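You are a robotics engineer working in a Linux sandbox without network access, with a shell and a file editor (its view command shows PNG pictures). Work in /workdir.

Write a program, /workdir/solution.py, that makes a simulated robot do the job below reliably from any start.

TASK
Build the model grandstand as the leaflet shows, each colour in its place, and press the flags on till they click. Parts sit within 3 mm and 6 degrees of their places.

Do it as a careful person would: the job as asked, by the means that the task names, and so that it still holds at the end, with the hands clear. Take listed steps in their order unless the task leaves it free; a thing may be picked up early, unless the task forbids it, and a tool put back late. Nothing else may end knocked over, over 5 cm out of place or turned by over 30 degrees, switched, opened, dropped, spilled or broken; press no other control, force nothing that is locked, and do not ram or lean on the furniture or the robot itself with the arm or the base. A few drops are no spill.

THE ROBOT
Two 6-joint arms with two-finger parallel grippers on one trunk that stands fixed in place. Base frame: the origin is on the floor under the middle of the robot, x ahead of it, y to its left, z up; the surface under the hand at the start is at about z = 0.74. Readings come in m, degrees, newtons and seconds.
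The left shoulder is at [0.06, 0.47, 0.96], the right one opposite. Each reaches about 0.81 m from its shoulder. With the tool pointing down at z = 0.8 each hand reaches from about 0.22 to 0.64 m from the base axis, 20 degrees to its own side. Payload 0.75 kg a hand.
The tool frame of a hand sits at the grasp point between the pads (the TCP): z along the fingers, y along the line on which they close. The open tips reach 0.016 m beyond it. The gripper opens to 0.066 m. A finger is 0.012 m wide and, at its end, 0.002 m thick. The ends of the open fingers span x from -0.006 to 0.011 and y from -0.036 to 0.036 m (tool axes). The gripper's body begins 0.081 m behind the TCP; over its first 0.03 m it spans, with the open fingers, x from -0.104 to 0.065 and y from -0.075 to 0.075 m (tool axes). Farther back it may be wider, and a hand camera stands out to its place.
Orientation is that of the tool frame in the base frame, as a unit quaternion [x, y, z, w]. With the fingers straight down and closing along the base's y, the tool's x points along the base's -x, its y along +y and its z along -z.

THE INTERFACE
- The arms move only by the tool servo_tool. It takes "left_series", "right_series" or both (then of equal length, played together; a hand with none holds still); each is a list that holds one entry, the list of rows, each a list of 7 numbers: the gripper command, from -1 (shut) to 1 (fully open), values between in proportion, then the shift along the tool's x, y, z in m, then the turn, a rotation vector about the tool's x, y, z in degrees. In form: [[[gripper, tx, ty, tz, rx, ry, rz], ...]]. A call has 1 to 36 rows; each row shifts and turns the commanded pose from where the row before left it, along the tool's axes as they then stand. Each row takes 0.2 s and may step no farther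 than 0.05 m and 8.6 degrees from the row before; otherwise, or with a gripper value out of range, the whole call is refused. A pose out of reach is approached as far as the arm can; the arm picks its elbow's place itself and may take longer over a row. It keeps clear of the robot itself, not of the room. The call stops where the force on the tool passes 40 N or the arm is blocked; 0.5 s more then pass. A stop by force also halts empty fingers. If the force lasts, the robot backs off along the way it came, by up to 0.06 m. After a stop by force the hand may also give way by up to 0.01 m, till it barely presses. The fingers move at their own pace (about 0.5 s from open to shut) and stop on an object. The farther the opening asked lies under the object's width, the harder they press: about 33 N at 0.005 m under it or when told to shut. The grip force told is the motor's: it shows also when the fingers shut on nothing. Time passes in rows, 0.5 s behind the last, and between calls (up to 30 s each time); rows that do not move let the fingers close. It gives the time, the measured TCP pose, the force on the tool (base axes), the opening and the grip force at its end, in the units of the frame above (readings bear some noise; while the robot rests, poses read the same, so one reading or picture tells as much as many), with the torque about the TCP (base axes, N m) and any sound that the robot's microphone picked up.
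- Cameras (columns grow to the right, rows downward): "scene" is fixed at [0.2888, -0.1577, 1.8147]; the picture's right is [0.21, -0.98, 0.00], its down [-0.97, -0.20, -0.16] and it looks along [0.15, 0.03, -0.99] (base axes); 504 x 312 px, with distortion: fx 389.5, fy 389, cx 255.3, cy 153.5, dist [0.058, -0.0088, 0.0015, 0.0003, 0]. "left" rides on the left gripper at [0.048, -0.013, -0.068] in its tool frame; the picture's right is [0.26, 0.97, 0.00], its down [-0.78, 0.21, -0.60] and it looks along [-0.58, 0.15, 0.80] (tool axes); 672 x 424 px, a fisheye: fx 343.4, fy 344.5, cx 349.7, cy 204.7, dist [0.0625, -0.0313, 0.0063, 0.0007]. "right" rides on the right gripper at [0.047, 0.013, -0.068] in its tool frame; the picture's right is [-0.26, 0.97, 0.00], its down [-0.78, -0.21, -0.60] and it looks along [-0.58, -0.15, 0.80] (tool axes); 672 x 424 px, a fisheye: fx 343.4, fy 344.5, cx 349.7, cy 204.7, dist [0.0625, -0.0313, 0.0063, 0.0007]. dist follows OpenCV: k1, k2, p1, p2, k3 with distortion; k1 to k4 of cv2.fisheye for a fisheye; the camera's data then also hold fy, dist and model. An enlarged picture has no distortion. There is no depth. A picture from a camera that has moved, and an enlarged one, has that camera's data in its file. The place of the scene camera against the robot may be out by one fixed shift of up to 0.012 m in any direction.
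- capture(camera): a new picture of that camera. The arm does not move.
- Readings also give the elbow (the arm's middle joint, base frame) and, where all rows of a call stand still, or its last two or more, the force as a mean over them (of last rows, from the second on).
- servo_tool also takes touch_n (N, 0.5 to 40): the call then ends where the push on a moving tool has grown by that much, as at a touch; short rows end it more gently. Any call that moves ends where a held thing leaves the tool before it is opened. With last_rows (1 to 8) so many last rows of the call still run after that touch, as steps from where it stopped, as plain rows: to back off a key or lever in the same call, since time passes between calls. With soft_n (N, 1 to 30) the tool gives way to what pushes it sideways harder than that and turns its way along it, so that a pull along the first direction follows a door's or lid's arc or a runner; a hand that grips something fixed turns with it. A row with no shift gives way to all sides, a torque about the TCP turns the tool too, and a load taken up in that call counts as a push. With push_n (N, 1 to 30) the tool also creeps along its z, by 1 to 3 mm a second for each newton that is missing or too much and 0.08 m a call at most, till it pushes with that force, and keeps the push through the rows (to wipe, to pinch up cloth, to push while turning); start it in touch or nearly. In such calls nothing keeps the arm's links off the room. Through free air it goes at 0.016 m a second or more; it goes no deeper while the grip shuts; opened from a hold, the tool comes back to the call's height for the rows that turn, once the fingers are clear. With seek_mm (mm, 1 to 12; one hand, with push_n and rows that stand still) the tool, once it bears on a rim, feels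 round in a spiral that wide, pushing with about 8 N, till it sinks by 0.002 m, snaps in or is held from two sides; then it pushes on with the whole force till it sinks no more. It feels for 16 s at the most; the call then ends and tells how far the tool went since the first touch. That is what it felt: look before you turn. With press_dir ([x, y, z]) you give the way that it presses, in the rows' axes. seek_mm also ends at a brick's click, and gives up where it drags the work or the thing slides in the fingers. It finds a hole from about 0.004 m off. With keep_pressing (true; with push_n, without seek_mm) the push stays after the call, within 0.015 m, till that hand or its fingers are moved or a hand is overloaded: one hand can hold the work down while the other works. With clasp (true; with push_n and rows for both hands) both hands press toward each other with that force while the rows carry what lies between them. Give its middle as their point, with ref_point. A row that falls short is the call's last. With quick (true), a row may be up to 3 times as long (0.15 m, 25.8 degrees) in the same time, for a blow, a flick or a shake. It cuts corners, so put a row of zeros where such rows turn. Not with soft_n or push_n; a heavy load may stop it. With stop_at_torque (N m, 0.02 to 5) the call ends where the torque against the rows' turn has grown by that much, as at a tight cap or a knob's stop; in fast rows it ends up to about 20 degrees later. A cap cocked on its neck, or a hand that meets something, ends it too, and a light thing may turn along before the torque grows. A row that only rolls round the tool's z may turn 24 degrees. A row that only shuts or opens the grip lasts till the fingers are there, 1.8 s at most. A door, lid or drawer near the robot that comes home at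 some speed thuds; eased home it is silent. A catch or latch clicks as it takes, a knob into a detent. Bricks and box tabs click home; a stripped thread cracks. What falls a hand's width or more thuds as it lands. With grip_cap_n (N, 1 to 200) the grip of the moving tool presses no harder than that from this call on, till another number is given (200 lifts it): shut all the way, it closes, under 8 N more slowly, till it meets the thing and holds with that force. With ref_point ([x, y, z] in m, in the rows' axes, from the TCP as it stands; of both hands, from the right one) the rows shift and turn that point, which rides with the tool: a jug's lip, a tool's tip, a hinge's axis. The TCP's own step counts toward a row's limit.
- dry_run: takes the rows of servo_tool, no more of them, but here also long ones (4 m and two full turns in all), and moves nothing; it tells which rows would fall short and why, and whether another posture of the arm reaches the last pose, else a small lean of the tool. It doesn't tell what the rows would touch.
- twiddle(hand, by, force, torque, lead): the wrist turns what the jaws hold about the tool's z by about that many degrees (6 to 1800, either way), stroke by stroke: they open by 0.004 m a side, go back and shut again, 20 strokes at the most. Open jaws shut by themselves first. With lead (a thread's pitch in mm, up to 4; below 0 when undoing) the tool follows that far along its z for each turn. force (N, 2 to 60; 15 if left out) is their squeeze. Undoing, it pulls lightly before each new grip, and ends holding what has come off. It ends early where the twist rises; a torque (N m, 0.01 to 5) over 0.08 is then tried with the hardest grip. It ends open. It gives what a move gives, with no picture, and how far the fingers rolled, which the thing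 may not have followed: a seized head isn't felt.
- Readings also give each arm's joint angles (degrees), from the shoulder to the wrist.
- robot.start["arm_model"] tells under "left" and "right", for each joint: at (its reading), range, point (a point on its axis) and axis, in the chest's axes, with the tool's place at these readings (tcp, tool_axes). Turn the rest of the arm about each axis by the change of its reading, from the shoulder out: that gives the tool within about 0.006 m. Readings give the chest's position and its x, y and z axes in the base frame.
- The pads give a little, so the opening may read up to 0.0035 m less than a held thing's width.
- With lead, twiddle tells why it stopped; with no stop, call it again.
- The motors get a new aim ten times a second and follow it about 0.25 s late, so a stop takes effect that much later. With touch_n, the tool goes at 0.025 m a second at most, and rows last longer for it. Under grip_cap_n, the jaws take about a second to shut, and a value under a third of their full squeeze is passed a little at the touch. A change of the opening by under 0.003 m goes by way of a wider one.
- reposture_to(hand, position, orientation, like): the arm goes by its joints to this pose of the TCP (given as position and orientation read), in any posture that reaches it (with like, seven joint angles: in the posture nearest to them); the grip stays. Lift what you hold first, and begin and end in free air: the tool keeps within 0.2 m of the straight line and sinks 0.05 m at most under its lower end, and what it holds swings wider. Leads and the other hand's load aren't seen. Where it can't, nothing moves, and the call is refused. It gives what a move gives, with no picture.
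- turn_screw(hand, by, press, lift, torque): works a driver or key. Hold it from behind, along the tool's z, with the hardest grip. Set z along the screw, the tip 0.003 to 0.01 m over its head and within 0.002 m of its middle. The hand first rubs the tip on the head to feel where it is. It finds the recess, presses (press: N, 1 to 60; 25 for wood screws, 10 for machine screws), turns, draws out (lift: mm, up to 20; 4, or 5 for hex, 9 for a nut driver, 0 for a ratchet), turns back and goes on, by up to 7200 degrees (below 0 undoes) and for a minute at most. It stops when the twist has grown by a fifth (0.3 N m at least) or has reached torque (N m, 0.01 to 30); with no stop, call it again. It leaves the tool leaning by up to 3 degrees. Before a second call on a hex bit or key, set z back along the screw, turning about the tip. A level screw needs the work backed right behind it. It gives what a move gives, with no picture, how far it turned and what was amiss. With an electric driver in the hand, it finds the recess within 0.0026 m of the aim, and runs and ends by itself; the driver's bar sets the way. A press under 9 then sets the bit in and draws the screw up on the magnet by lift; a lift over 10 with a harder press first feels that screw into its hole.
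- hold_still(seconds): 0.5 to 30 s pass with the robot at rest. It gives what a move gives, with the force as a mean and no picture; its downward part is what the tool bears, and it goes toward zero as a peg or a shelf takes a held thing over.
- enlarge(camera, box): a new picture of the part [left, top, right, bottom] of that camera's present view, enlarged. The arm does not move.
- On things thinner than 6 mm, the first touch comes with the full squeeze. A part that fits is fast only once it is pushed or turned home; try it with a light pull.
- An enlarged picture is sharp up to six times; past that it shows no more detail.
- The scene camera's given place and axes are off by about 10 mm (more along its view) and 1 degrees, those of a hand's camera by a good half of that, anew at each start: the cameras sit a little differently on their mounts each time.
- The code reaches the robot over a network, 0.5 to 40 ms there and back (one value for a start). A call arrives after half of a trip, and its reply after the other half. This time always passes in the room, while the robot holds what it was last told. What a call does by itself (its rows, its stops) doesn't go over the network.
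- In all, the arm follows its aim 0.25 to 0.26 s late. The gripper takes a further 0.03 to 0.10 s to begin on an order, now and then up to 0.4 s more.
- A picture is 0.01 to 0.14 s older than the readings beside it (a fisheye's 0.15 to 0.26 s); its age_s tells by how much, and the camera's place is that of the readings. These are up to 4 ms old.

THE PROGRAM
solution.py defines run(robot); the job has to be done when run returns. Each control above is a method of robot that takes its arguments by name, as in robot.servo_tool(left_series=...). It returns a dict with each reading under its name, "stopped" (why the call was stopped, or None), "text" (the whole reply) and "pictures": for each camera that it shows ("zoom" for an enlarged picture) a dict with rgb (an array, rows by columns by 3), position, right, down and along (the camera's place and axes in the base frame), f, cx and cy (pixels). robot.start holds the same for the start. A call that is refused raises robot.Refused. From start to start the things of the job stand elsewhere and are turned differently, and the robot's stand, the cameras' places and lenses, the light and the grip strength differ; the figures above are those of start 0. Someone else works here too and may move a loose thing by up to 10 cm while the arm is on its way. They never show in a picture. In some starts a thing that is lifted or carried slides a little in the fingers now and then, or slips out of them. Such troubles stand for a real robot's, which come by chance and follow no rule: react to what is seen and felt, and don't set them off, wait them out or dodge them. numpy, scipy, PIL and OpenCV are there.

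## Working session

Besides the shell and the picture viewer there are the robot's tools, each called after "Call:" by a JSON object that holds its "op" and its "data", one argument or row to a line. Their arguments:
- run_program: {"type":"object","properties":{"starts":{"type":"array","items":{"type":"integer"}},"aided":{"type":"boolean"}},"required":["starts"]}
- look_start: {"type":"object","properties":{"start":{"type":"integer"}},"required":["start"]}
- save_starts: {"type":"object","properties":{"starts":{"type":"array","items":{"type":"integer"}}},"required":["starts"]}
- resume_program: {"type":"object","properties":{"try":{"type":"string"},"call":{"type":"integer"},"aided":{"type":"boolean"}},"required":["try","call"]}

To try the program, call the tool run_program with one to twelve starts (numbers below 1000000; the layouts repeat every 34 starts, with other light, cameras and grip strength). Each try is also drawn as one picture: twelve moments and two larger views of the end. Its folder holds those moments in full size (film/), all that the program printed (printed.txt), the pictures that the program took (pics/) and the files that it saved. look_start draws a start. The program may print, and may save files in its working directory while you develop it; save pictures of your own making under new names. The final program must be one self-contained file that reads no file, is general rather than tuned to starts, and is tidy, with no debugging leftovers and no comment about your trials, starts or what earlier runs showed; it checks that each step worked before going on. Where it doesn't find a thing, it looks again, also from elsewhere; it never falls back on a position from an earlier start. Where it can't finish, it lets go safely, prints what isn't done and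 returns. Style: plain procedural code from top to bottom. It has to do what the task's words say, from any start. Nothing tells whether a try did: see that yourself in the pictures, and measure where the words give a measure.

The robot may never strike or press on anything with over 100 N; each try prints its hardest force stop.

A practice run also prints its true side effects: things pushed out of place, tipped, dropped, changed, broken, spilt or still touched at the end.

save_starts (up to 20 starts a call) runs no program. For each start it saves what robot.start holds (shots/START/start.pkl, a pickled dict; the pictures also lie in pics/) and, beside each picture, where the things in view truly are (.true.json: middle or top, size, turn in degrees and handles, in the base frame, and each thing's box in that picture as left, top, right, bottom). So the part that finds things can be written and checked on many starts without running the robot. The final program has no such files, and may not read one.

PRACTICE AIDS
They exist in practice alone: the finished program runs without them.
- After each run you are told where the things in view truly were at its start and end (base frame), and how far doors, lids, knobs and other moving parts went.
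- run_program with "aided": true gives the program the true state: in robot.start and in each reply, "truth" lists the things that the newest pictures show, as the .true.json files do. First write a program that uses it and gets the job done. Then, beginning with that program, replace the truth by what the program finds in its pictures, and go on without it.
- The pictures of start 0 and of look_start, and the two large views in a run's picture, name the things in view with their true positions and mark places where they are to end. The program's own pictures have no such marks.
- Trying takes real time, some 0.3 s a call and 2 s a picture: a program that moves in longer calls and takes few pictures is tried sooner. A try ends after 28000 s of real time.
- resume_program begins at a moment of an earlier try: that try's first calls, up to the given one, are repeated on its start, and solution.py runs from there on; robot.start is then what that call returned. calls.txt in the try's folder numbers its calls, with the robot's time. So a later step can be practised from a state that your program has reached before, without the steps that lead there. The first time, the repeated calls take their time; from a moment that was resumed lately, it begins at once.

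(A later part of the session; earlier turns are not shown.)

```bash
cd /workdir && cat src/f_room.py src/g_move.py src/h_find.py
```

```text
# ---------------------------------------------------------------- room to move

FAR = 0.04
SIGHT = about(0, 19.0)


def hand_clouds(Ts, width):
    """Points on the gripper at many poses, piece by piece, each with the room that it needs."""
    shift = Ts[:, None, :3, 1] * np.reshape(width, (-1, 1, 1)) / 2
    return [(swept(Ts, points) + side * shift, pad) for points, side, pad in gripper_skin()]


def arm_clouds(arm, Ts, width, load=None):
    """The same with the forearm, and with the part that the hand carries."""
    _, elbow, wrist, _ = forward(arm, joints_for(arm, Ts)[0])
    clouds = hand_clouds(Ts, width) + [(np.linspace(elbow, wrist, 7, axis=1), 0.05)]
    return clouds + ([(swept(Ts @ load["local"], load["shape"]["skin"]), 0.0)] if load else [])


def clearance(clouds, solids):
    """For each pose, the least distance between its points and the solids."""
    least = np.full(len(clouds[0][0]), FAR)
    low, high = np.array([s["corners"].min(0) for s in solids]), np.array([s["corners"].max(0) for s in solids])
    for cloud, pad in clouds:
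        gaps = np.maximum(low - cloud.max(1)[:, None], cloud.min(1)[:, None] - high).max(-1) - pad
        for k in np.flatnonzero((gaps < least[:, None]).any(0)):
            near = (gaps[:, k] < least) & (least > -5 * MM)
            least[near] = np.minimum(least[near], -depth_in(solids[k], cloud[near]).max(1) - pad)
    return least


def surroundings(world, arm, *without):
    """The obstacles and the other arm."""
    other = other_arm(world, arm)
    return obstacles(world, *without) + arm_solids(world, other, place(other["hand"]))


def aimed(position, yaw=0.0, tilt=0.0):
    """The tool pointing down, tilted away from the robot and then turned."""
    return poses(about(2, yaw) @ about(1, 180.0 - tilt), position)


def home(arm):
    return aimed((0.27, np.copysign(0.40, arm["shoulder"][1]), 1.03))


def way_through(arm, stops):
    """Tool poses in small steps of the joints through the stops, and the length of each step."""
    q = joints_for(arm, np.array(stops))[0]
    steps = [q[:1]] + [np.linspace(a, b, int(np.abs(b - a).max() / 1.5) + 3)[1:] for a, b in zip(q, q[1:])]
    Ts = forward(arm, np.concatenate(steps))[0]
    reach = 0.07 + (2 * arm["held"]["shape"]["radius"] if arm["held"] else 0)
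    shifts = np.linalg.norm(np.diff(Ts[:, :3, 3], axis=0), axis=1)
    turns = Rotation.from_matrix(np.swapaxes(Ts[:-1, :3, :3], 1, 2) @ Ts[1:, :3, :3]).magnitude()
    return Ts, np.maximum(shifts + reach * turns, 0.26 * turns)


def route(world, arm, goal):
    """The quickest way to a tool pose, at a speed that suits the room along it, as one pose for each row."""
    start, solids = place(arm["hand"]), surroundings(world, arm, arm["held"])

    def lifted(T, height, inward):
        return pose(height * (UP + inward * unit((arm["shoulder"] - T[:3, 3]) * (1, 1, 0)))) @ T

    ends = [[[]] + [[lifted(T, *lift)] for lift in ((0.04, 0), (0.09, 0), (0.09, 0.6), (0.17, 0.4))]
            + [[T @ pose((0, 0, -0.05)), lifted(T @ pose((0, 0, -0.05)), 0.06, 0.3)]] for T in (start, goal)]
    ends = [[stops for stops in options if all(joints_for(arm, T)[1] > -2 for T in stops)] for options in ends]
    ways = [way_through(arm, [start, *first, *middle, *last[::-1], goal])
            for first in ends[0] for middle in ([], [home(arm)]) for last in ends[1]]
    best, least_rows = None, np.inf
    for Ts, lengths in sorted(ways, key=lambda way: way[1].sum()):
        if lengths.sum() / 0.03 > 0.8 * least_rows:
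            break
        room = clearance(arm_clouds(arm, Ts, arm["width"], arm["held"]), solids)
        travelled = np.r_[0, np.cumsum(lengths)]
        wanted = np.minimum(room[0] + 0.15 * travelled, room[-1] + 0.15 * (travelled[-1] - travelled)) - 2 * MM
        rows = np.r_[0, np.cumsum(lengths / np.clip(0.8 * np.minimum(room[1:], room[:-1]), 0.005, 0.03))]
        if (room > np.minimum(wanted, 0.015)).all() and rows[-1] < least_rows:
            least_rows = rows[-1]
            count = int(least_rows) + 1
            at = np.interp(np.r_[1:count, count - 0.3, count] / count * least_rows, rows, np.arange(len(rows)))
            q = joints_for(arm, Ts)[0]
            best = forward(arm, np.transpose([np.interp(at, np.arange(len(q)), joint) for joint in q.T]))[0]
    return best


def viewpoints(world, arm, points, distance, slopes, solids, across=()):
    """Tool poses from which the arm's camera sees the points past its open fingers, with their costs, best first.
    Slopes are the heights of view to choose from, the best one first; `across` holds lines of sight to differ from."""
    middle, whole, mount = points.mean(0), world["robot"].start["pictures"][arm["name"]], arm["camera"]["local"]
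    far, slope, bearing, roll = np.meshgrid(distance * np.array([1, 1.25, 1.6, 2.1]), slopes, np.arange(0, 360, 15.0),
                                            np.arange(0, 360, 20.0), indexing="ij")
    R = about(2, bearing) @ about(1, 90.0 + slope) @ about(2, roll)
    cameras = poses(R @ SIGHT.T, middle - far[..., None] * R[..., 2]).reshape(-1, 4, 4)
    Ts = cameras @ inv(mount)
    q, room = joints_for(arm, Ts)
    cost = (2 * np.log(far / distance) + ((slope - slopes[0]) / 40) ** 2).ravel()
    cost += np.exp(-room / 5) + np.abs(q - arm["joints"]).max(1) / 250
    ids = np.flatnonzero(room > 2)
    eyes, which = np.unique(cameras[ids, :3, 3].round(6), axis=0, return_inverse=True)
    free = np.array([~shaded(solids, eye, points + 3 * MM * unit(eye - points)) for eye in eyes]).reshape(-1, len(points))[which]
    P = (points - cameras[ids, None, :3, 3]) @ cameras[ids, :3, :3]
    free &= in_picture(whole, to_pixels(whole, P), 10)
    free &= ~shaded(gripper_solids(inv(mount), OPEN, 2 * MM)[:8], np.zeros(3), P.reshape(-1, 3)).reshape(free.shape)
    cost[ids] -= 3 * np.log(free.mean(1) + 0.02)
    sights = unit(middle - cameras[ids, :3, 3])
    for sight in across:
        cost[ids] += 2 * (sights @ sight) ** 6 + 0.5 * (sights @ sight) ** 2
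    ids = ids[np.argsort(cost[ids])[:400]]
    room = clearance(arm_clouds(arm, Ts[ids], OPEN), solids)
    cost[ids] += 40 * (FAR - room)
    ids = ids[room > 0.02]
    ids = ids[np.argsort(cost[ids])]
    return Ts[ids], cost[ids]


# ---------------------------------------------------------------- moving

FRICTION = np.array([0.16, 0.82, 0.28, 0.14, 0.14, 0.12])
CLOSE_ENOUGH = np.array([0.03, 0.05, 0.05, 0.08, 0.08, 0.1])


def line(A, B, step):
    """Poses from A (left out) to B, at most a step apart."""
    shift, turn = B[:3, 3] - A[:3, 3], turn_of(inv(A) @ B)
    count = int(max(norm(shift), norm(turn) * 0.0057) / step) + 1
    return np.array([pose(shift * k / count) @ A @ pose(turn=turn * k / count) for k in range(1, count + 1)])


def send(world, arm, commands, still):
    """Plays the commanded poses and then some rows of rest."""
    rows = []
    for target in commands:
        for T in line(arm["command"], target, 0.047):
            step = inv(arm["command"]) @ T
            rows.append([arm["grip"], *step[:3, 3].tolist(), *turn_of(step).tolist()])
            arm["command"] = T
    rows += [[arm["grip"], 0, 0, 0, 0, 0, 0]] * still
    for first in range(0, len(rows), 36):
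        reply = world["robot"].servo_tool(**{arm["name"] + "_series": [rows[first:first + 36]]})
        for each in world["arms"]:
            note(world, each, reply)
        if reply["stopped"]:
            arm["command"] = arm["reading"]
        need(not reply["stopped"], f"the {arm['name']} arm was stopped: {reply['stopped']}")
    return reply


def drive(world, arm, Ts, free=True):
    """Moves the tool through poses, with commands that make up for the arm's weight and friction."""
    path, at, way, commands = readings_for(arm, Ts), arm["joints"], np.zeros(6), []
    for q in path:
        moves = np.abs(q - at) > CLOSE_ENOUGH
        way, at = np.where(moves, np.sign(q - at), way), np.where(moves, q, at)
        commands.append(forward(arm, q + droop(arm, q) + arm["trim"] + FRICTION * way)[0])
    reply = send(world, arm, commands, 2)
    if free:
        arm["trim"] = arm["trim"] + 0.45 * np.abs(way) * np.clip(path[-1] - arm["joints"], -0.8, 0.8)
    return reply


def miss(A, B, points):
    """How far, at most, the points lie apart under two poses."""
    return np.linalg.norm(moved(A, points) - moved(B, points), axis=1).max()


def settle(world, arm, T, within, points=PAD[None]):
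    """Corrects the tool's pose till the points, given in its frame, lie where the pose T puts them,
    within so many mm sideways and in height."""
    for _ in range(5):
        off = (moved(place(arm["hand"]), points) - moved(T, points)) / MM
        if np.linalg.norm(off[:, :2], axis=1).max() < within[0] and np.abs(off[:, 2]).max() < within[1]:
            break
        drive(world, arm, T[None])


def slide(world, arm, T, step=0.008, free=True):
    """Moves the tool along a straight line."""
    return drive(world, arm, line(place(arm["hand"]), T, step), free)


def set_fingers(world, arm, width):
    grip = float(np.clip(2 * width / OPEN - 1, -1, 1))
    if abs(grip - arm["grip"]) > 0.01:
        arm["grip"] = grip
        send(world, arm, [], 1)


def travel(world, arm, T):
    """Takes the tool to a pose along a free way; the other arm makes room if need be."""
    way, other = route(world, arm, T), other_arm(world, arm)
    if way is None and miss(place(other["hand"]), home(other), PAD[None]) > 0.03:
        aside = route(world, other, home(other))
        need(aside is not None, "the arms are in each other's way")
        drive(world, other, aside)
        way = route(world, arm, T)
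    need(way is not None, f"the {arm['name']} arm has no free way")
    drive(world, arm, way)


# ---------------------------------------------------------------- finding things by their paint

PAINTS = dict(  # log(red / green) and log(blue / green) against the base plate, and the range of brightness
    mat=(-0.23, 0.17, 0.25, 0.85), table=(0.18, -0.25, 0.5, 2), white=(0, 0.01, 0.55, 2), navy=(-0.09, 0.19, 0.05, 0.38),
    red=(0.68, -0.02, 0.3, 2), blue=(-0.32, 0.46, 0.4, 2), teal=(-0.39, 0.01, 0.2, 0.8), green=(-0.5, -0.37, 0.2, 1),
    yellow=(0.18, -0.82, 0.25, 2), orange=(0.52, -0.53, 0.3, 2), wood=(0.2, -0.31, 0.3, 1))


def tints(rgb):
    """For each pixel log(red / green), log(blue / green) and the log of its brightness."""
    logs = np.log(rgb + 6)
    return np.stack([logs[..., 0] - logs[..., 1], logs[..., 2] - logs[..., 1], logs.max(-1)], -1)


def from_above(view, T, half, step):
    """The picture laid onto the plane z = 0 of the pose T, out to `half` along x and y, and where it shows."""
    pic, camera, blockers = view
    xs, ys = (np.arange(-round(h / step), round(h / step) + 1) * step for h in half)
    points = moved(T, np.stack(np.meshgrid(xs, ys, [0.0], indexing="ij"), -1)[:, :, 0])
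    uv = to_pixels(pic, moved(inv(camera), points))
    shows = in_picture(pic, uv, 2)
    shows[shows] = ~shaded(blockers, camera[:3, 3], points[shows] + 2 * MM * UP, 1.5 * MM)
    return tints(sample(smooth(pic), uv)), shows, points


def find_kit(world, arm):
    """Looks for the light base plate on the blue mat. Gives whether it was found."""
    kit, step = world["kit"], 4 * MM
    pic = take_picture(world, arm)
    if not observe_fingers(world, arm, pic):
        return False
    level = pose((0.47, 0, 0.74 - TABLE * MM))
    tint, shows, points = from_above(view_of(world, pic, kit), level, (0.4, 0.5), step)
    mat = np.clip((tint[..., 1] - tint[..., 0] - 0.1) * 6, 0, 1)
    plate = np.clip((0.33 - np.abs(tint[..., 1] - tint[..., 0] + 0.1)) * 8, 0, 1) * np.clip((tint[..., 2] - 4.4) * 4, 0, 1)
    maps = (np.dstack([plate, mat]) * shows[..., None]).astype(np.float32)
    grid, found = np.stack(np.mgrid[-48:49, -48:49], -1) * step, []
    for yaw in range(-45, 46, 5):
        beyond = (np.abs(grid @ about(2, yaw)[:2, :2]) - (0.066, 0.126)).max(-1)
        masks = np.dstack([beyond < 0, (beyond > 0) & (beyond < 0.04)])
        scores = cv2.filter2D(maps[..., 0], -1, masks[..., 0] / masks[..., 0].sum())
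        scores *= cv2.filter2D(maps[..., 1], -1, masks[..., 1] / masks[..., 1].sum())
        found.append((scores.max(), yaw, points.reshape(-1, 3)[scores.argmax()]))
    _, yaw, middle = max(found, key=lambda f: f[0])
    assume(world, kit, None, pose(middle, (0, 0, yaw)), spread((100, 100, 2), (0.05, 0.05, 10)))
    result = match(world, kit, pic, spread((8, 8, 15), (2.5, 2.5, 3)))
    kit["known"] = result["score"] > 0.55 and result["count"] > 150
    if kit["known"]:
        learn(world, kit, arm["camera"], result)
    return kit["known"]


def look(world, arm):
    """A whole picture, in which the kit shows the camera where it is, and what the plate's white is like."""
    pic = take_picture(world, arm)
    observe_kit(world, pic)
    tint, shows, _ = from_above(view_of(world, pic, None), place(world["kit"]), (0.045, 0.12), 5 * MM)
    if shows.sum() > 150:
        arm["camera"]["white"] = np.median(tint[shows], 0)
    return pic


def find_leaflet(world, arm):
    """Measures where the leaflet stands behind the mat, so that the arms keep off it."""
    leaflet, pic = world["leaflet"], look(world, arm)
    view, usual = view_of(world, pic, leaflet), leaflet["local"]
    doubt = spread_about(poses(usual[:3, :3].T, 0), (12, 12, 1), (0.1, 0.7, 4))
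    best = max((fit(view, leaflet["shape"], place(world["kit"]) @ pose((0, y, 0)) @ usual, doubt)
                for y in np.arange(-0.1, 0.11, 0.02)), key=lambda result: result["score"])
    if best["score"] > 0.5:
        leaflet["local"] = inv(place(world["kit"])) @ best["pose"]


def get_bearings(world):
    """Finds the kit, and shows it to each camera in several postures, which tells the errors of the arms."""
    for arm in world["arms"]:
        travel(world, arm, home(arm))
    for arm, y in itertools.product(world["arms"][::-1], (0.1, 0.2, 0.0)):
        if not world["kit"]["known"]:
            travel(world, arm, aimed((0.40, -y * arm["side"], 1.04), 0, -10))
            find_kit(world, arm)
    need(world["kit"]["known"], "the base plate is not to be seen")
    for arm in world["arms"][::-1]:
        side, fingers_seen = arm["side"], False
        for x, y, z, yaw, tilt in ((-0.05, 0.08, 0.24, 0, 0), (-0.03, 0.07, 0.17, 35, 15), (0, 0.08, 0.16, 90, 20),
                                   (-0.06, 0.1, 0.16, -30, 5), (-0.1, 0.05, 0.14, 20, 40)):
            T = aimed(moved(place(world["kit"]), (x, -y * side, z)), yaw * side, tilt)
            for _ in range(30):
                if joints_for(arm, T)[1] < 8:
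                    T = pose(0.01 * unit(arm["shoulder"] - T[:3, 3]) * (1, 1, 0)) @ T
            travel(world, arm, T)
            fingers_seen = fingers_seen or observe_fingers(world, arm, take_picture(world, arm))
            look(world, arm)
        need(fingers_seen, f"the {arm['name']} camera doesn't show its fingers")
        if arm["name"] == "right":
            find_leaflet(world, arm)
        travel(world, arm, home(arm))


def go_and_see(world, arm, points, distance, slopes, solids=(), across=()):
    """Takes the arm to where its camera sees the points well. Gives whether it could."""
    set_fingers(world, arm, OPEN)
    views, _ = viewpoints(world, arm, points, distance, slopes, surroundings(world, arm) + list(solids), across)
    for T in views[:40:8]:
        way = route(world, arm, T)
        if way is not None:
            drive(world, arm, way)
            return True
    return False


def on_table(world, pic, part, T, half, step):
    """The same, leaving out what is known to be something else and what lies beyond the table."""
    view = view_of(world, pic, part)
    tint, shows, points = from_above(view, T, half, step)
    eye, at = moved(inv(place(world["kit"])), view[1][:3, 3]), moved(inv(place(world["kit"])), points)
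    at = eye + (at - eye) * (TABLE * MM - eye[2]) / (at[..., 2:] - eye[2])
    return tint, shows & (at[..., 0] > -0.222) & (np.abs(at[..., 1]) < 0.595), points


def paint_maps(tint, camera, paints):
    """How much each pixel looks like each of the paints rather than like any other, from -1 to 1."""
    tint, off = tint - camera["white"].astype(np.float32), {}
    for paint, (red, blue, darkest, lightest) in PAINTS.items():
        colour = np.hypot(tint[..., 0] - red, tint[..., 1] - blue) / (0.12 + 0.22 * norm((red, blue)))
        shade = np.maximum(np.log(darkest) - tint[..., 2], tint[..., 2] - np.log(lightest)).clip(0) / 0.25
        off[paint] = np.hypot(colour, shade)
    return np.dstack([np.clip(np.min([off[k] for k in off if k not in (paint, "wood", "teal")], 0).clip(0, 3) - off[paint], -1, 1)
                      for paint in paints]).astype(np.float32)


def ground(world, point):
    """The height, in the kit's frame, of the plate, the mat or the table under a point of that frame."""
    plate, mat = world["kit"]["shape"]["solids"][:2]
    return next((s["corners"][:, 2].max() for s in (plate, mat) if depth_in(s, np.r_[point[:2], s["middle"][2]]) > 0), TABLE * MM)


def silhouette(shape, T, eye, step, size):
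    """How a part at the pose T shows on the plane z = 0: masks of its own paint, its other paint and its rim."""
    label = np.zeros((2 * size + 1, 2 * size + 1), np.uint8)
    for s, paint in sorted(zip(shape["bulk"], shape["paints"]), key=lambda item: -norm(moved(T, item[0]["middle"]) - eye)):
        rays = moved(T, s["corners"]) - eye
        flat = (eye - rays * eye[2] / rays[:, 2:])[:, 1::-1] / step + size
        cv2.fillConvexPoly(label, cv2.convexHull(np.round(flat * 8).astype(np.int32)), 1 + (paint != "own"), shift=3)
    around = (cv2.dilate(label, np.ones((9, 9), np.uint8)) > 0) & (cv2.dilate(label, np.ones((3, 3), np.uint8)) == 0)
    return np.dstack([label == 1, label == 2, -2.5 * around]).astype(np.float32)


def guess_poses(world, pic, part, spot, reach):
    """The poses of a part, lying within reach of a spot in the kit's frame, that best explain the paints in
    the picture: a list of (share of the part's paint seen, pose), and a function that rates any pose so."""
    shape = part["shape"]
    floor = place(world["kit"]) @ pose(np.r_[spot[:2], ground(world, spot)])
    eye, step = moved(inv(floor), place(pic["camera"])[:3, 3]), np.clip(shape["radius"] / 22, 0.8 * MM, 3 * MM)
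    size = int(shape["radius"] * (1 + 1.5 * norm(eye[:2]) / eye[2] * (shape["radius"] < 0.07)) / step) + 6
    tint, shows, _ = on_table(world, pic, part, floor, [size * step + reach] * 2, step)
    paints = [part["paint"], next((paint for paint in shape["paints"] if paint != "own"), part["paint"])]
    maps = paint_maps(tint, pic["camera"], paints) * shows[..., None]
    maps = np.dstack([maps * np.float32([1, 0.6]), maps[..., 0].clip(0)])
    found, padded, shifts = [], [fft.next_fast_len(len(maps), True)] * 2, len(maps) - 2 * size
    spectrum = fft.rfft2(np.moveaxis(maps, -1, 0), padded)
    for rest, yaw in itertools.product(shape["rests"], np.arange(0, 360, 15 if shape["radius"] < 0.04 else 6)):
        T = poses(about(2, yaw), 0) @ rest
        masks = silhouette(shape, T, eye, step, size)
        scores = fft.irfft2((spectrum * fft.rfft2(np.moveaxis(masks, -1, 0), padded).conj()).sum(0), padded)[:shifts, :shifts]
        shift = (np.array(np.unravel_index(scores.argmax(), scores.shape)) - len(scores) // 2) * step
        found.append((scores.max() * (1 + 0.15 * (T[2, 2] > 0.9)), masks[..., :2].sum(), floor @ poses(np.eye(3), np.r_[shift, 0]) @ T))
    area, best = np.mean([f[1] for f in found]), []
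    for score, _, T in sorted(found, key=lambda f: -f[0])[:40]:
        if len(best) < 6 and all(norm(turn_of(inv(T) @ other @ pose(turn=(0, 0, turn)))) > 40 for _, other in best for turn in shape["turns"]):
            best.append((score / area, T))
    return best, lambda T: (maps * silhouette(shape, inv(floor) @ T, eye, step, len(maps) // 2)).sum() / area


def pin_down(world, pic, part, spot, reach):
    """Finds the pose of a part near a spot by its paints and its edges. Gives whether it is there."""
    shape, view, kit = part["shape"], view_of(world, pic, part), place(world["kit"])
    guesses, rate = guess_poses(world, pic, part, spot, reach)
    fits, long = [], shape["radius"] > 0.04
    for share, T in guesses:
        if share > max(0.05, guesses[0][0] - 0.3):
            level = poses((inv(T) @ kit)[:3, :3], shape["middle"])
            doubt = spread_about(level, (3, 3, 2), 7) if not long else spread_about(pose(shape["middle"]), 3, np.where(
                np.ptp(shape["corners"], axis=0) > 1.9 * shape["radius"], 10, 2.5))
            result = fit(view, shape, T, doubt)
            fits.append((result["score"] + 0.5 * rate(result["pose"]) - 0.005 * result["strain"] + 0.08 * (T[2, 2] > 0.9), result, doubt))
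    if not fits:
        return False
    merit, result, doubt = max(fits, key=lambda f: f[0])
    if merit < 0.62 or result["score"] < 0.42 or result["count"] < 60 or rate(result["pose"]) < (0.42 if long else 0.08):
        return False
    assume(world, part, world["kit"], inv(kit) @ result["pose"], doubt)
    part["known"] = True
    learn(world, part, pic["camera"], match(world, part, pic, spread(0.1, 0.1)))
    return True


def spot_parts(world, arm, parts):
    """Looks for the parts, the large ones first, in what the arm's camera shows from where it is."""
    pic, kit, step = look(world, arm), place(world["kit"]), 2 * MM
    for part in sorted(parts, key=lambda part: -part["shape"]["radius"]):
        radius = part["shape"]["radius"]
        tint, shows, points = on_table(world, pic, part, kit @ pose((0.02, 0, (MAT + 8) * MM)), (0.25, 0.59), step)
        paint = paint_maps(tint, arm["camera"], [part["paint"]])[..., 0].clip(0) * shows
        peaks = cv2.GaussianBlur(paint, (0, 0), 0.2 * radius / step) - cv2.GaussianBlur(paint, (0, 0), 0.6 * radius / step)
        for _ in range(3):
            spot = points.reshape(-1, 3)[peaks.argmax()]
            if peaks.max() < 0.08 or part["known"]:
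                break
            peaks[np.linalg.norm(points - spot, axis=-1) < radius] = 0
            share, T = guess_poses(world, pic, part, moved(inv(kit), spot), 0.7 * radius)[0][0]
            if share > (0.45 if radius > 0.04 else 0.05):
                middle = moved(T, part["shape"]["middle"])
                close = take_picture(world, arm, middle, 1.1 * radius + 15 * MM)
                pin_down(world, close, part, moved(inv(kit), middle), 12 * MM)


def survey(world, wanted):
    """Looks over the table, from ever new sides, till the wanted parts and all other loose ones are found."""
    patches = (("right", (-210, -70), (-230, 60)), ("left", (-210, 130), (140, 420)), ("right", (-210, -30), (-540, -200)),
               ("right", (0, 190), (-520, -160)), ("left", (-210, 130), (-120, 140)))
    sights = [[] for _ in patches]
    for distance in (0.36, 0.3, 0.25):
        for (name, xs, ys), before in zip(patches, sights):
            missing = [part for part in world["parts"] if not part["known"]]
            if not any(part is each for part in missing for each in wanted):
                return
            arm = world["arms"][name == "right"]
            points = moved(place(world["kit"]), np.array(list(itertools.product(np.linspace(*xs, 5), np.linspace(*ys, 7), [MAT + 15]))) * MM)
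            if go_and_see(world, arm, points, distance, (75, 88, 60, 48), [], before):
                before.append(unit(points.mean(0) - place(arm["camera"])[:3, 3]))
                spot_parts(world, arm, missing)
```

```bash
cd /workdir && cat src/i_plan.py src/j_job.py
```

```text
# ---------------------------------------------------------------- choosing grasps

def places_along(a, b):
    """Places for a finger's pad between two edges."""
    insets = np.array([3, 4.5] if b - a < 0.02 else [4.5, 8]) * MM
    insets = insets[insets < (b - a) / 2 - 0.7 * MM]
    return np.r_[a + insets, b - insets, np.linspace(a, b, 2 * int((b - a) / 0.035) + 3)[1:-1]]


def grasps_of(shape):
    """All useful ways to pinch a part: the tool's pose in the part's frame, the width between the fingers,
    how far to back off to be clear of the part, and a cost."""
    if "grasps" in shape:
        return shape["grasps"]
    pad = np.array([(-4.7, 0, 3.3), (4.7, 0, 3.3), (-3, 0, -2), (3, 0, -2), (0, 0, 1)]) * MM
    found = []
    for *spans, axis, turn, penalty in shape["pinches"]:
        low, high = np.array(spans).T * MM
        lines = [places_along(a, b) for a, b in zip(low, high)]
        lines[axis] = [(low[axis] + high[axis]) / 2]
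        facing = np.roll(np.eye(3), axis - 1, axis=0)
        R = np.concatenate([facing @ about(1, np.arange(0, 360, 15.0)) @ about(2, flip) for flip in (0.0, 180.0)])
        Gs = poses(R, np.array(list(itertools.product(*lines)))[:, None]).reshape(-1, 4, 4)
        inside = np.delete(np.minimum(swept(Gs, pad) - low, high - swept(Gs, pad)), axis, -1).min(-1)
        Gs = pose(turn=(0, 0, turn)) @ Gs
        cost = penalty + np.mean(np.clip(1 - inside / (2 * MM), 0, 2.5) ** 2, 1)
        cost += np.sum(((Gs[:, :3, 3] - shape["hold"][0]) / shape["hold"][1]) ** 2, 1)
        keep = cost < cost.min() + 3.5
        found.append((Gs[keep] @ pose(-PAD), np.full(keep.sum(), high[axis] - low[axis]), cost[keep]))
    Gs, width, cost = map(np.concatenate, zip(*found))
    keep = np.ones(len(Gs), bool)
    for back in (0, 0.012, 0.03):
        keep[keep] = clearance(hand_clouds(Gs[keep] @ pose((0, 0, -back)), width[keep] + 2 * GAP), shape["bulk"]) > 2.2 * MM
    Gs, width, cost = Gs[keep], width[keep], cost[keep]
    skin = (shape["skin"] - Gs[:, None, :3, 3]) @ Gs[:, :3, :3]
    between = np.where(np.abs(skin[..., 0] - PAD[0]) < 0.02, 0.016 - skin[..., 2], 0).max(1)
    shape["grasps"] = dict(G=Gs, width=width, back=np.maximum(between + 0.012, 0.03), cost=cost)
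    return shape["grasps"]


def some(grasps, ids):
    return {key: value[ids] for key, value in grasps.items()}


def reach_costs(arm, Ts, back, lift):
    """What it costs the arm to come to each tool pose from behind and to leave it upward; infinite out of reach."""
    behind = Ts @ poses(np.eye(3), -back[..., None] * UP)
    room = np.min([joints_for(arm, T)[1] for T in (Ts, behind, raised(Ts, lift))], 0)
    return np.where(room > 0, 1.5 * np.exp(-room.clip(0) / 6) + 0.6 * (1 + Ts[..., 2, 2]), np.inf)


def room_costs(arm, Ts, grasps, lift, solids):
    """What it costs that the hand comes near other things on that way."""
    wide = grasps["width"] + 2 * GAP
    room = clearance(arm_clouds(arm, Ts, wide), solids)
    for share, height in ((0.3, 0), (0.6, 0), (1, 0), (0, lift / 2), (0, lift)):
        fits = room > -1 * MM
        if fits.any():
            on_way = raised(Ts @ poses(np.eye(3), -share * grasps["back"][:, None] * UP), height)[fits]
            room[fits] = np.minimum(room[fits], clearance(arm_clouds(arm, on_way, (wide if share else grasps["width"])[fits]), solids) - 2 * MM * share)
    return np.where(room > -1 * MM, 2.5 * np.exp(-room / (1.5 * MM)) + np.exp(-room / (8 * MM)), np.inf)


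def costs_at(arm, T, grasps, lift, solids, most=500):
    """For each grasp, what it costs the arm to take the part from the pose T, or to leave it there."""
    Ts = T @ grasps["G"]
    cost = reach_costs(arm, Ts, grasps["back"], lift)
    order = np.argsort(cost + grasps["cost"])[:np.isfinite(cost).sum()]
    out = np.full(len(Ts), np.inf)
    for first in range(0, len(order), 300):
        if np.isfinite(out).sum() < most:
            ids = order[first:first + 300]
            out[ids] = cost[ids] + room_costs(arm, Ts[ids], some(grasps, ids), lift, solids)
    return out


def varied(grasps, cost, count):
    """The cheapest grasps, passing over those much like a cheaper one."""
    cost, ids, G = cost.copy(), [], grasps["G"]
    while len(ids) < count and np.isfinite(cost).any():
        ids.append(cost.argmin())
        apart = np.linalg.norm(G[:, :3, 3] + G[:, :3, :3] @ PAD - moved(G[ids[-1]], PAD), axis=1)
        cost[(np.abs(G[:, :3, :3] - G[ids[-1], :3, :3]).max((1, 2)) < 0.1) & (apart < 0.02)] = np.inf
    return np.array(ids, int)


def goals_of(part):
    return [part["goal"] @ pose(turn=(0, 0, turn)) for turn in part["shape"]["turns"]]


def lift_of(part):
    return part["shape"]["sink"] + 18 * MM


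def free_spots(world, part, solids):
    """Upright poses on clear places of the mat and the table."""
    kit = place(world["kit"])
    spots = np.array([(x, y, ground(world, np.array([x, y, 0]))) for x in (-0.16, -0.125, -0.09, 0.0, 0.06)
                      for y in np.r_[np.arange(-0.39, 0.4, 0.04), -0.48]])
    Ts = kit @ poses(np.eye(3), spots)
    level = [s for s in solids if s["corners"][:, 2].max() > kit[2, 3] + (MAT + 2) * MM]
    clear = clearance([(swept(Ts, np.array([(0, 0, 0.005), (0, 0, 0.04)])), 0.0)], level) > 0.03
    return (Ts[clear & (spots[:, 2] < -5 * MM), None] @ poses(about(2, np.arange(0, 360, 30.0)), 0)).reshape(-1, 4, 4)


def air_spots(part):
    """Poses in free air between the two arms."""
    turns = Rotation.create_group("I").as_matrix()
    turns = np.concatenate([about(2, np.arange(0, 360, 30.0)), turns])
    middles = np.array([(x, y, z) for x in (0.32, 0.4) for y in (-0.08, 0.0, 0.08) for z in (0.87, 0.93)])
    return (poses(turns, middles[:, None]) @ pose(-part["shape"]["middle"])).reshape(-1, 4, 4)


def hands_apart(first, second):
    """The room between two hands on one part, for each pair of their grasps."""
    room = np.zeros((len(first["G"]), len(second["G"])))
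    for k, (G, width, back) in enumerate(zip(first["G"], first["width"], first["back"])):
        solids = gripper_solids(G, width + GAP) + gripper_solids(G @ pose((0, 0, -back / 2)), width + 2 * GAP)
        room[k] = np.min([clearance(hand_clouds(second["G"] @ poses(np.eye(3), -share * second["back"][:, None] * UP),
                                                second["width"] + 2 * GAP), solids) for share in (0, 0.5, 1)], 0)
    return room


def best_relay(part, giver, first, taker, second, spots, in_air, solids):
    """The cheapest way to pass the part from one of the first grasps to one of the second, at one of the spots."""
    pair = first["cost"][:, None] + second["cost"]
    if in_air:
        room = hands_apart(first, second)
        pair = pair + np.where(room > 2 * MM, 3 * np.exp(-room / (6 * MM)), np.inf)
    lift = 0.0 if in_air else 20 * MM
    give, take = (reach_costs(arm, spots[:, None] @ grasps["G"], grasps["back"], lift) for arm, grasps in ((giver, first), (taker, second)))
    extra = 0.5 * (1 - spots[:, 2, 2]) + 10 * (spots[:, 2, 3] - spots[:, 2, 3].min())
    best = (np.inf,)
    bounds = np.array([(pair + a[:, None] + b).min() for a, b in zip(give, take)]) + extra
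    for k in np.argsort(bounds)[:40]:
        if bounds[k] + 0.3 >= best[0]:
            break
        if in_air and clearance([(swept(spots[k:k + 1], part["shape"]["skin"]), 0.0)], solids)[0] < 0.025:
            continue
        ends = []
        for arm, grasps, cost in ((giver, first, give[k]), (taker, second, take[k])):
            ids = np.flatnonzero(np.isfinite(cost))
            cost[ids] += room_costs(arm, spots[k] @ grasps["G"][ids], some(grasps, ids), lift, solids)
            ends.append(cost)
        total = pair + ends[0][:, None] + ends[1] + extra[k]
        i, j = np.unravel_index(total.argmin(), total.shape)
        if total[i, j] < best[0]:
            best = total[i, j], some(first, i), spots[k], some(second, j)
    return best


def plan(world, part):
    """How to get a part to its place: the arm and grasp that take it, and then either the goal to put it at,
    or a spot at which it is set down or passed to the other hand."""
    grasps, solids, lift = grasps_of(part["shape"]), obstacles(world, part), lift_of(part)
    holder = next((arm for arm in world["arms"] if arm["held"] is part), None)
    takes, plans = [], []
    for arm in [holder] if holder else world["arms"]:
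        own = dict(some(dict(arm["grasp"], G=inv(part["local"])), None), cost=np.zeros(1)) if holder else grasps
        cost = own["cost"] + (0 if holder else costs_at(arm, place(part), grasps, lift, solids, 1500))
        own = some(dict(own, cost=cost), np.isfinite(cost))
        takes.append((arm, own))
        for goal in goals_of(part) if len(own["G"]) else []:
            cost = own["cost"] + costs_at(arm, place(part["support"]) @ goal, own, lift, solids, 200)
            plans.append(dict(cost=cost.min(), arm=arm, grasp=some(own, cost.argmin()), goal=goal))
    if min([p["cost"] for p in plans], default=np.inf) > (12 if holder else 5.5):
        for taker in world["arms"]:
            cost = grasps["cost"] + np.min([costs_at(taker, place(part["support"]) @ goal, grasps, lift, solids, 300) for goal in goals_of(part)], 0)
            second = some(dict(grasps, cost=cost), varied(grasps, cost, 50))
            for arm, own in takes:
                first = some(own, varied(own, own["cost"], 30))
                if len(first["G"]) and len(second["G"]):
                    for in_air in [False] * part["shape"]["stands"] + [True] * (arm is not taker):
                        spots = air_spots(part) if in_air else free_spots(world, part, solids)
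                        cost, *relay = best_relay(part, arm, first, taker, second, spots, in_air, solids)
                        if relay:
                            plans.append(dict(cost=cost + 2 * in_air, arm=arm, grasp=relay[0], spot=relay[1], taker=taker if in_air else None, regrasp=relay[2]))
    best = min(plans, key=lambda p: p["cost"], default=None)
    need(best and np.isfinite(best["cost"]), f"no hand can bring the {part['name']} to its place")
    return best


# ---------------------------------------------------------------- taking and leaving parts

def about_pad(part, shift_mm, turn_deg):
    """The covariance of a held part's twist, from standard deviations at the pads, in the tool's axes."""
    return spread_about(inv(part["local"]) @ pose(PAD), shift_mm, turn_deg)


def shows_paint(world, pic, part):
    """Whether the part's paint shows where the part is believed to be, as far as that place can be seen."""
    _, camera, blockers = view_of(world, pic, part)
    own = [s for s, paint in zip(part["shape"]["bulk"], part["shape"]["paints"]) if paint == "own"]
    points = moved(place(part), np.concatenate([s["middle"] + k * (s["corners"] - s["middle"]) for s in own for k in (0.3, 0.6)]))
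    uv = to_pixels(pic, moved(inv(camera), points))
    uv = uv[in_picture(pic, uv, 2) & ~shaded(blockers, camera[:3, 3], points, 1 * MM)]
    return len(uv) < 5 or (paint_maps(tints(sample(smooth(pic), uv[None])), pic["camera"], [part["paint"]]) > 0).mean() > 0.25


def inspect(world, arm, part, doubt, point=None, half=None):
    """Measures the kit, the part's support and the part in a new picture. Gives how well the part fits."""
    pic = take_picture(world, arm, point, half)
    observe_kit(world, pic)
    if part["support"] is not world["kit"] and part["support"]["built"]:
        observe(world, part["support"], pic)
    score = observe(world, part, pic, doubt)
    return score if score is None or score > 0.7 or shows_paint(world, pic, part) else 0.0


def middle_of(part):
    return moved(place(part), part["shape"]["middle"])


def go_home(world, arm):
    if miss(place(arm["hand"]), home(arm), PAD[None]) > 0.03:
        travel(world, arm, home(arm))


def stand_off(world, arm, T):
    """The nearest pose above or behind a tool pose that leaves room for the errors of a long move."""
    steps = np.array(list(itertools.product((0, 0.015, 0.03), (0, 0.01, 0.02, 0.035, 0.05))))
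    Ts = np.array([raised(T @ pose((0, 0, -back)), height) for back, height in steps])
    room = clearance(arm_clouds(arm, Ts, arm["width"], arm["held"]), surroundings(world, arm, arm["held"]))
    return Ts[np.argmax(room.clip(None, 0.014) - steps @ (0.1, 0.05) - (joints_for(arm, Ts)[1] < 0))]


def let_go(world, arm):
    """Opens the fingers a little and draws them back."""
    part, arm["held"] = arm["held"], None
    set_fingers(world, arm, arm["grasp"]["width"] + 2 * GAP)
    if part["parent"] is arm["hand"]:
        attach(world, part, world["kit"])
    slide(world, arm, place(arm["hand"]) @ pose((0, 0, -arm["grasp"]["back"])))


def take(world, arm, part, grasp):
    """Grips a part that lies, stands or is held out by the other hand, and brings it clear."""
    other, shape, G = other_arm(world, arm), part["shape"], grasp["G"]
    behind, doubt = G @ pose((0, 0, -grasp["back"])), spread_about(pose(shape["middle"]), 3, 4)
    if not other["held"]:
        go_home(world, other)
    set_fingers(world, arm, grasp["width"] + 2 * GAP)
    travel(world, arm, stand_off(world, arm, place(part) @ behind))
    score = inspect(world, arm, part, doubt)
    if shape["radius"] < 0.04:
        score = inspect(world, arm, part, doubt, middle_of(part), 0.04)
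    part["known"] = score is None or score > 0.4 or other["held"] is part
    need(part["known"], f"the {part['name']} is no longer where it was")
    slide(world, arm, place(part) @ behind)
    settle(world, arm, place(part) @ behind, (1.5, 2.5))
    slide(world, arm, place(part) @ G @ pose((0, 0, -1 * MM)), 0.006)
    inspect(world, arm, part, None, moved(place(arm["hand"]), PAD), 0.045)
    settle(world, arm, place(part) @ G, (1, 1))
    off = twist_of(inv(G @ pose(PAD)) @ inv(place(part)) @ place(arm["hand"]) @ pose(PAD))
    need(norm(off[:3]) < 2.5 * MM, f"the fingers don't get to the {part['name']}")
    set_fingers(world, arm, 0.0)
    if abs(arm["width"] + 1 * MM - grasp["width"]) > 2.5 * MM:
        set_fingers(world, arm, grasp["width"] + 2 * GAP)
        slide(world, arm, place(arm["hand"]) @ pose((0, 0, -grasp["back"])))
        part["known"] = other["held"] is part
        need(False, f"the fingers missed the {part['name']}")
    arm.update(held=part, grasp=grasp)
    part["local"] = inv(G @ pose(PAD) @ from_twist(off * (1, 0, 1, 0.5, 1, 0)) @ pose(-PAD))
    assume(world, part, arm["hand"], part["local"], about_pad(part, (1, 0.4, 1), (1.5, 2.5, 1)))
    if other["held"]:
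        let_go(world, other)
        go_home(world, other)
    else:
        slide(world, arm, raised(place(arm["hand"]), lift_of(part) + 4 * MM), 0.006, False)
    observe(world, part, take_picture(world, arm), about_pad(part, 4, 8))


def carry(world, arm, T):
    """Takes the held part to a pose, or a little off it where room is scarce."""
    travel(world, arm, stand_off(world, arm, T @ inv(arm["held"]["local"])))


def set_down(world, arm, spot):
    """Stands the held part on a clear spot."""
    part = arm["held"]
    local = inv(place(world["kit"])) @ spot
    go_home(world, other_arm(world, arm))
    carry(world, arm, raised(spot, 20 * MM))
    for height in (4 * MM, -1.5 * MM):
        inspect(world, arm, part, about_pad(part, 4, 8))
        T = raised(place(world["kit"]) @ local, height) @ inv(part["local"])
        slide(world, arm, T, 0.005, height > 0)
    let_go(world, arm)
    assume(world, part, world["kit"], local, spread((2, 2, 0.3), (0.5, 0.5, 2)))


# ---------------------------------------------------------------- putting parts in

def off_goal(part, goal):
    """By how much each of the part's feet lies off its place."""
    feet = part["shape"]["feet"]
    return moved(inv(place(part["support"])) @ place(part), feet) - moved(goal, feet)


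def put_in(world, arm, goal):
    """Lines the held part up over its place, with the other camera looking on from the side, and puts it in."""
    part, helper = arm["held"], other_arm(world, arm)
    shape, sink = part["shape"], part["shape"]["sink"]
    hover, slipped = sink + 4 * MM, about_pad(part, 4, 8)

    def over(height, aside=(0, 0)):
        return place(part["support"]) @ pose((*aside, height)) @ goal

    def tool_at(height, aside=(0, 0)):
        return over(height, aside) @ inv(part["local"])

    def push(height, aside=(0, 0)):
        slide(world, arm, tool_at(height, aside), 0.003, False)
        loosen(world, arm["hand"], spread(0.7, 0.2))
        loosen(world, part, about_pad(part, 0.5, 1))

    def measure():
        for each in watchers:
            inspect(world, each, part, slipped, moved(over(sink), (0, 0, 0.008)), 0.03 + 0.8 * shape["radius"])
        return off_goal(part, goal)

    go_home(world, helper)
    carry(world, arm, over(lift_of(part)))
    loosen(world, part, about_pad(part, 0.3, 0.5))
    points = np.concatenate([moved(over(height), shape["feet"]) for height in (sink + 1 * MM, sink + 12 * MM)])
    lowered = [s for height in (0, sink) for s in arm_solids(world, arm, tool_at(height))]
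    sight = unit(points.mean(0) - moved(tool_at(sink), arm["camera"]["local"][:3, 3]))
    watchers = [arm] + [helper] * go_and_see(world, helper, points, 0.14 + 0.8 * shape["radius"], (30, 20, 42, 55), lowered, [sight])
    measure()
    stops = [place(arm["hand"]), tool_at(sink + 14 * MM, (-2 * MM, 0)), tool_at(hover + 1 * MM, (-2 * MM, 0))]
    drive(world, arm, np.concatenate([line(A, B, 0.005) for A, B in zip(stops, stops[1:])]))
    for attempt in range(5):
        aside = RANDOM.normal(size=2) * 0.2 * MM * attempt
        if attempt:
            slide(world, arm, tool_at(hover + 1 * MM, aside), 0.003, False)
        for _ in range(3):
            settle(world, arm, tool_at(hover, aside), (0.6, 2), moved(part["local"], shape["feet"]))
            if np.abs(measure()[:, :2] - aside).max() < 0.9 * MM:
                break
        push(sink - 4 * MM, aside)
        if measure()[:, 2].max() < sink - 2 * MM:
            break
    else:
        slide(world, arm, tool_at(lift_of(part)))
        need(False, f"the {part['name']} doesn't go in")
    for press in (1.5 * MM, 3 * MM, 5 * MM):
        push(-press)
        if measure()[:, 2].max() < 0.8 * MM:
            break
    let_go(world, arm)
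    loosen(world, part, spread(1, 1.5))
    part["built"] = np.linalg.norm(measure(), axis=1).max() < 2 * MM
    need(part["built"], f"the {part['name']} doesn't sit right")
    assume(world, part, part["support"], part["goal"], SNUG)


def next_step(world, part):
    """Does what comes next to get the part into its place."""
    if not part["known"]:
        survey(world, [part])
        need(part["known"], f"the {part['name']} is not to be seen")
    step = plan(world, part)
    arm = step["arm"]
    if not arm["held"]:
        take(world, arm, part, step["grasp"])
    elif "goal" in step:
        put_in(world, arm, step["goal"])
    elif step["taker"]:
        go_home(world, step["taker"])
        carry(world, arm, step["spot"])
        loosen(world, part, about_pad(part, 0.3, 0.5))
        take(world, step["taker"], part, step["regrasp"])
    else:
        set_down(world, arm, step["spot"])


def recover(world):
    """After a mishap: notes what the hands have lost, and draws them back."""
    for arm in world["arms"]:
        if arm["held"] and arm["width"] < arm["grasp"]["width"] - 3 * MM:
            attach(world, arm["held"], world["kit"])
            arm["held"]["known"], arm["held"] = False, None


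def build(world, part):
    troubles = 0
    for _ in range(16):
        try:
            next_step(world, part)
        except RuntimeError as trouble:
            print(trouble)
            troubles += 1
            recover(world)
        if part["built"] or troubles > 3:
            break
    return part["built"]
```

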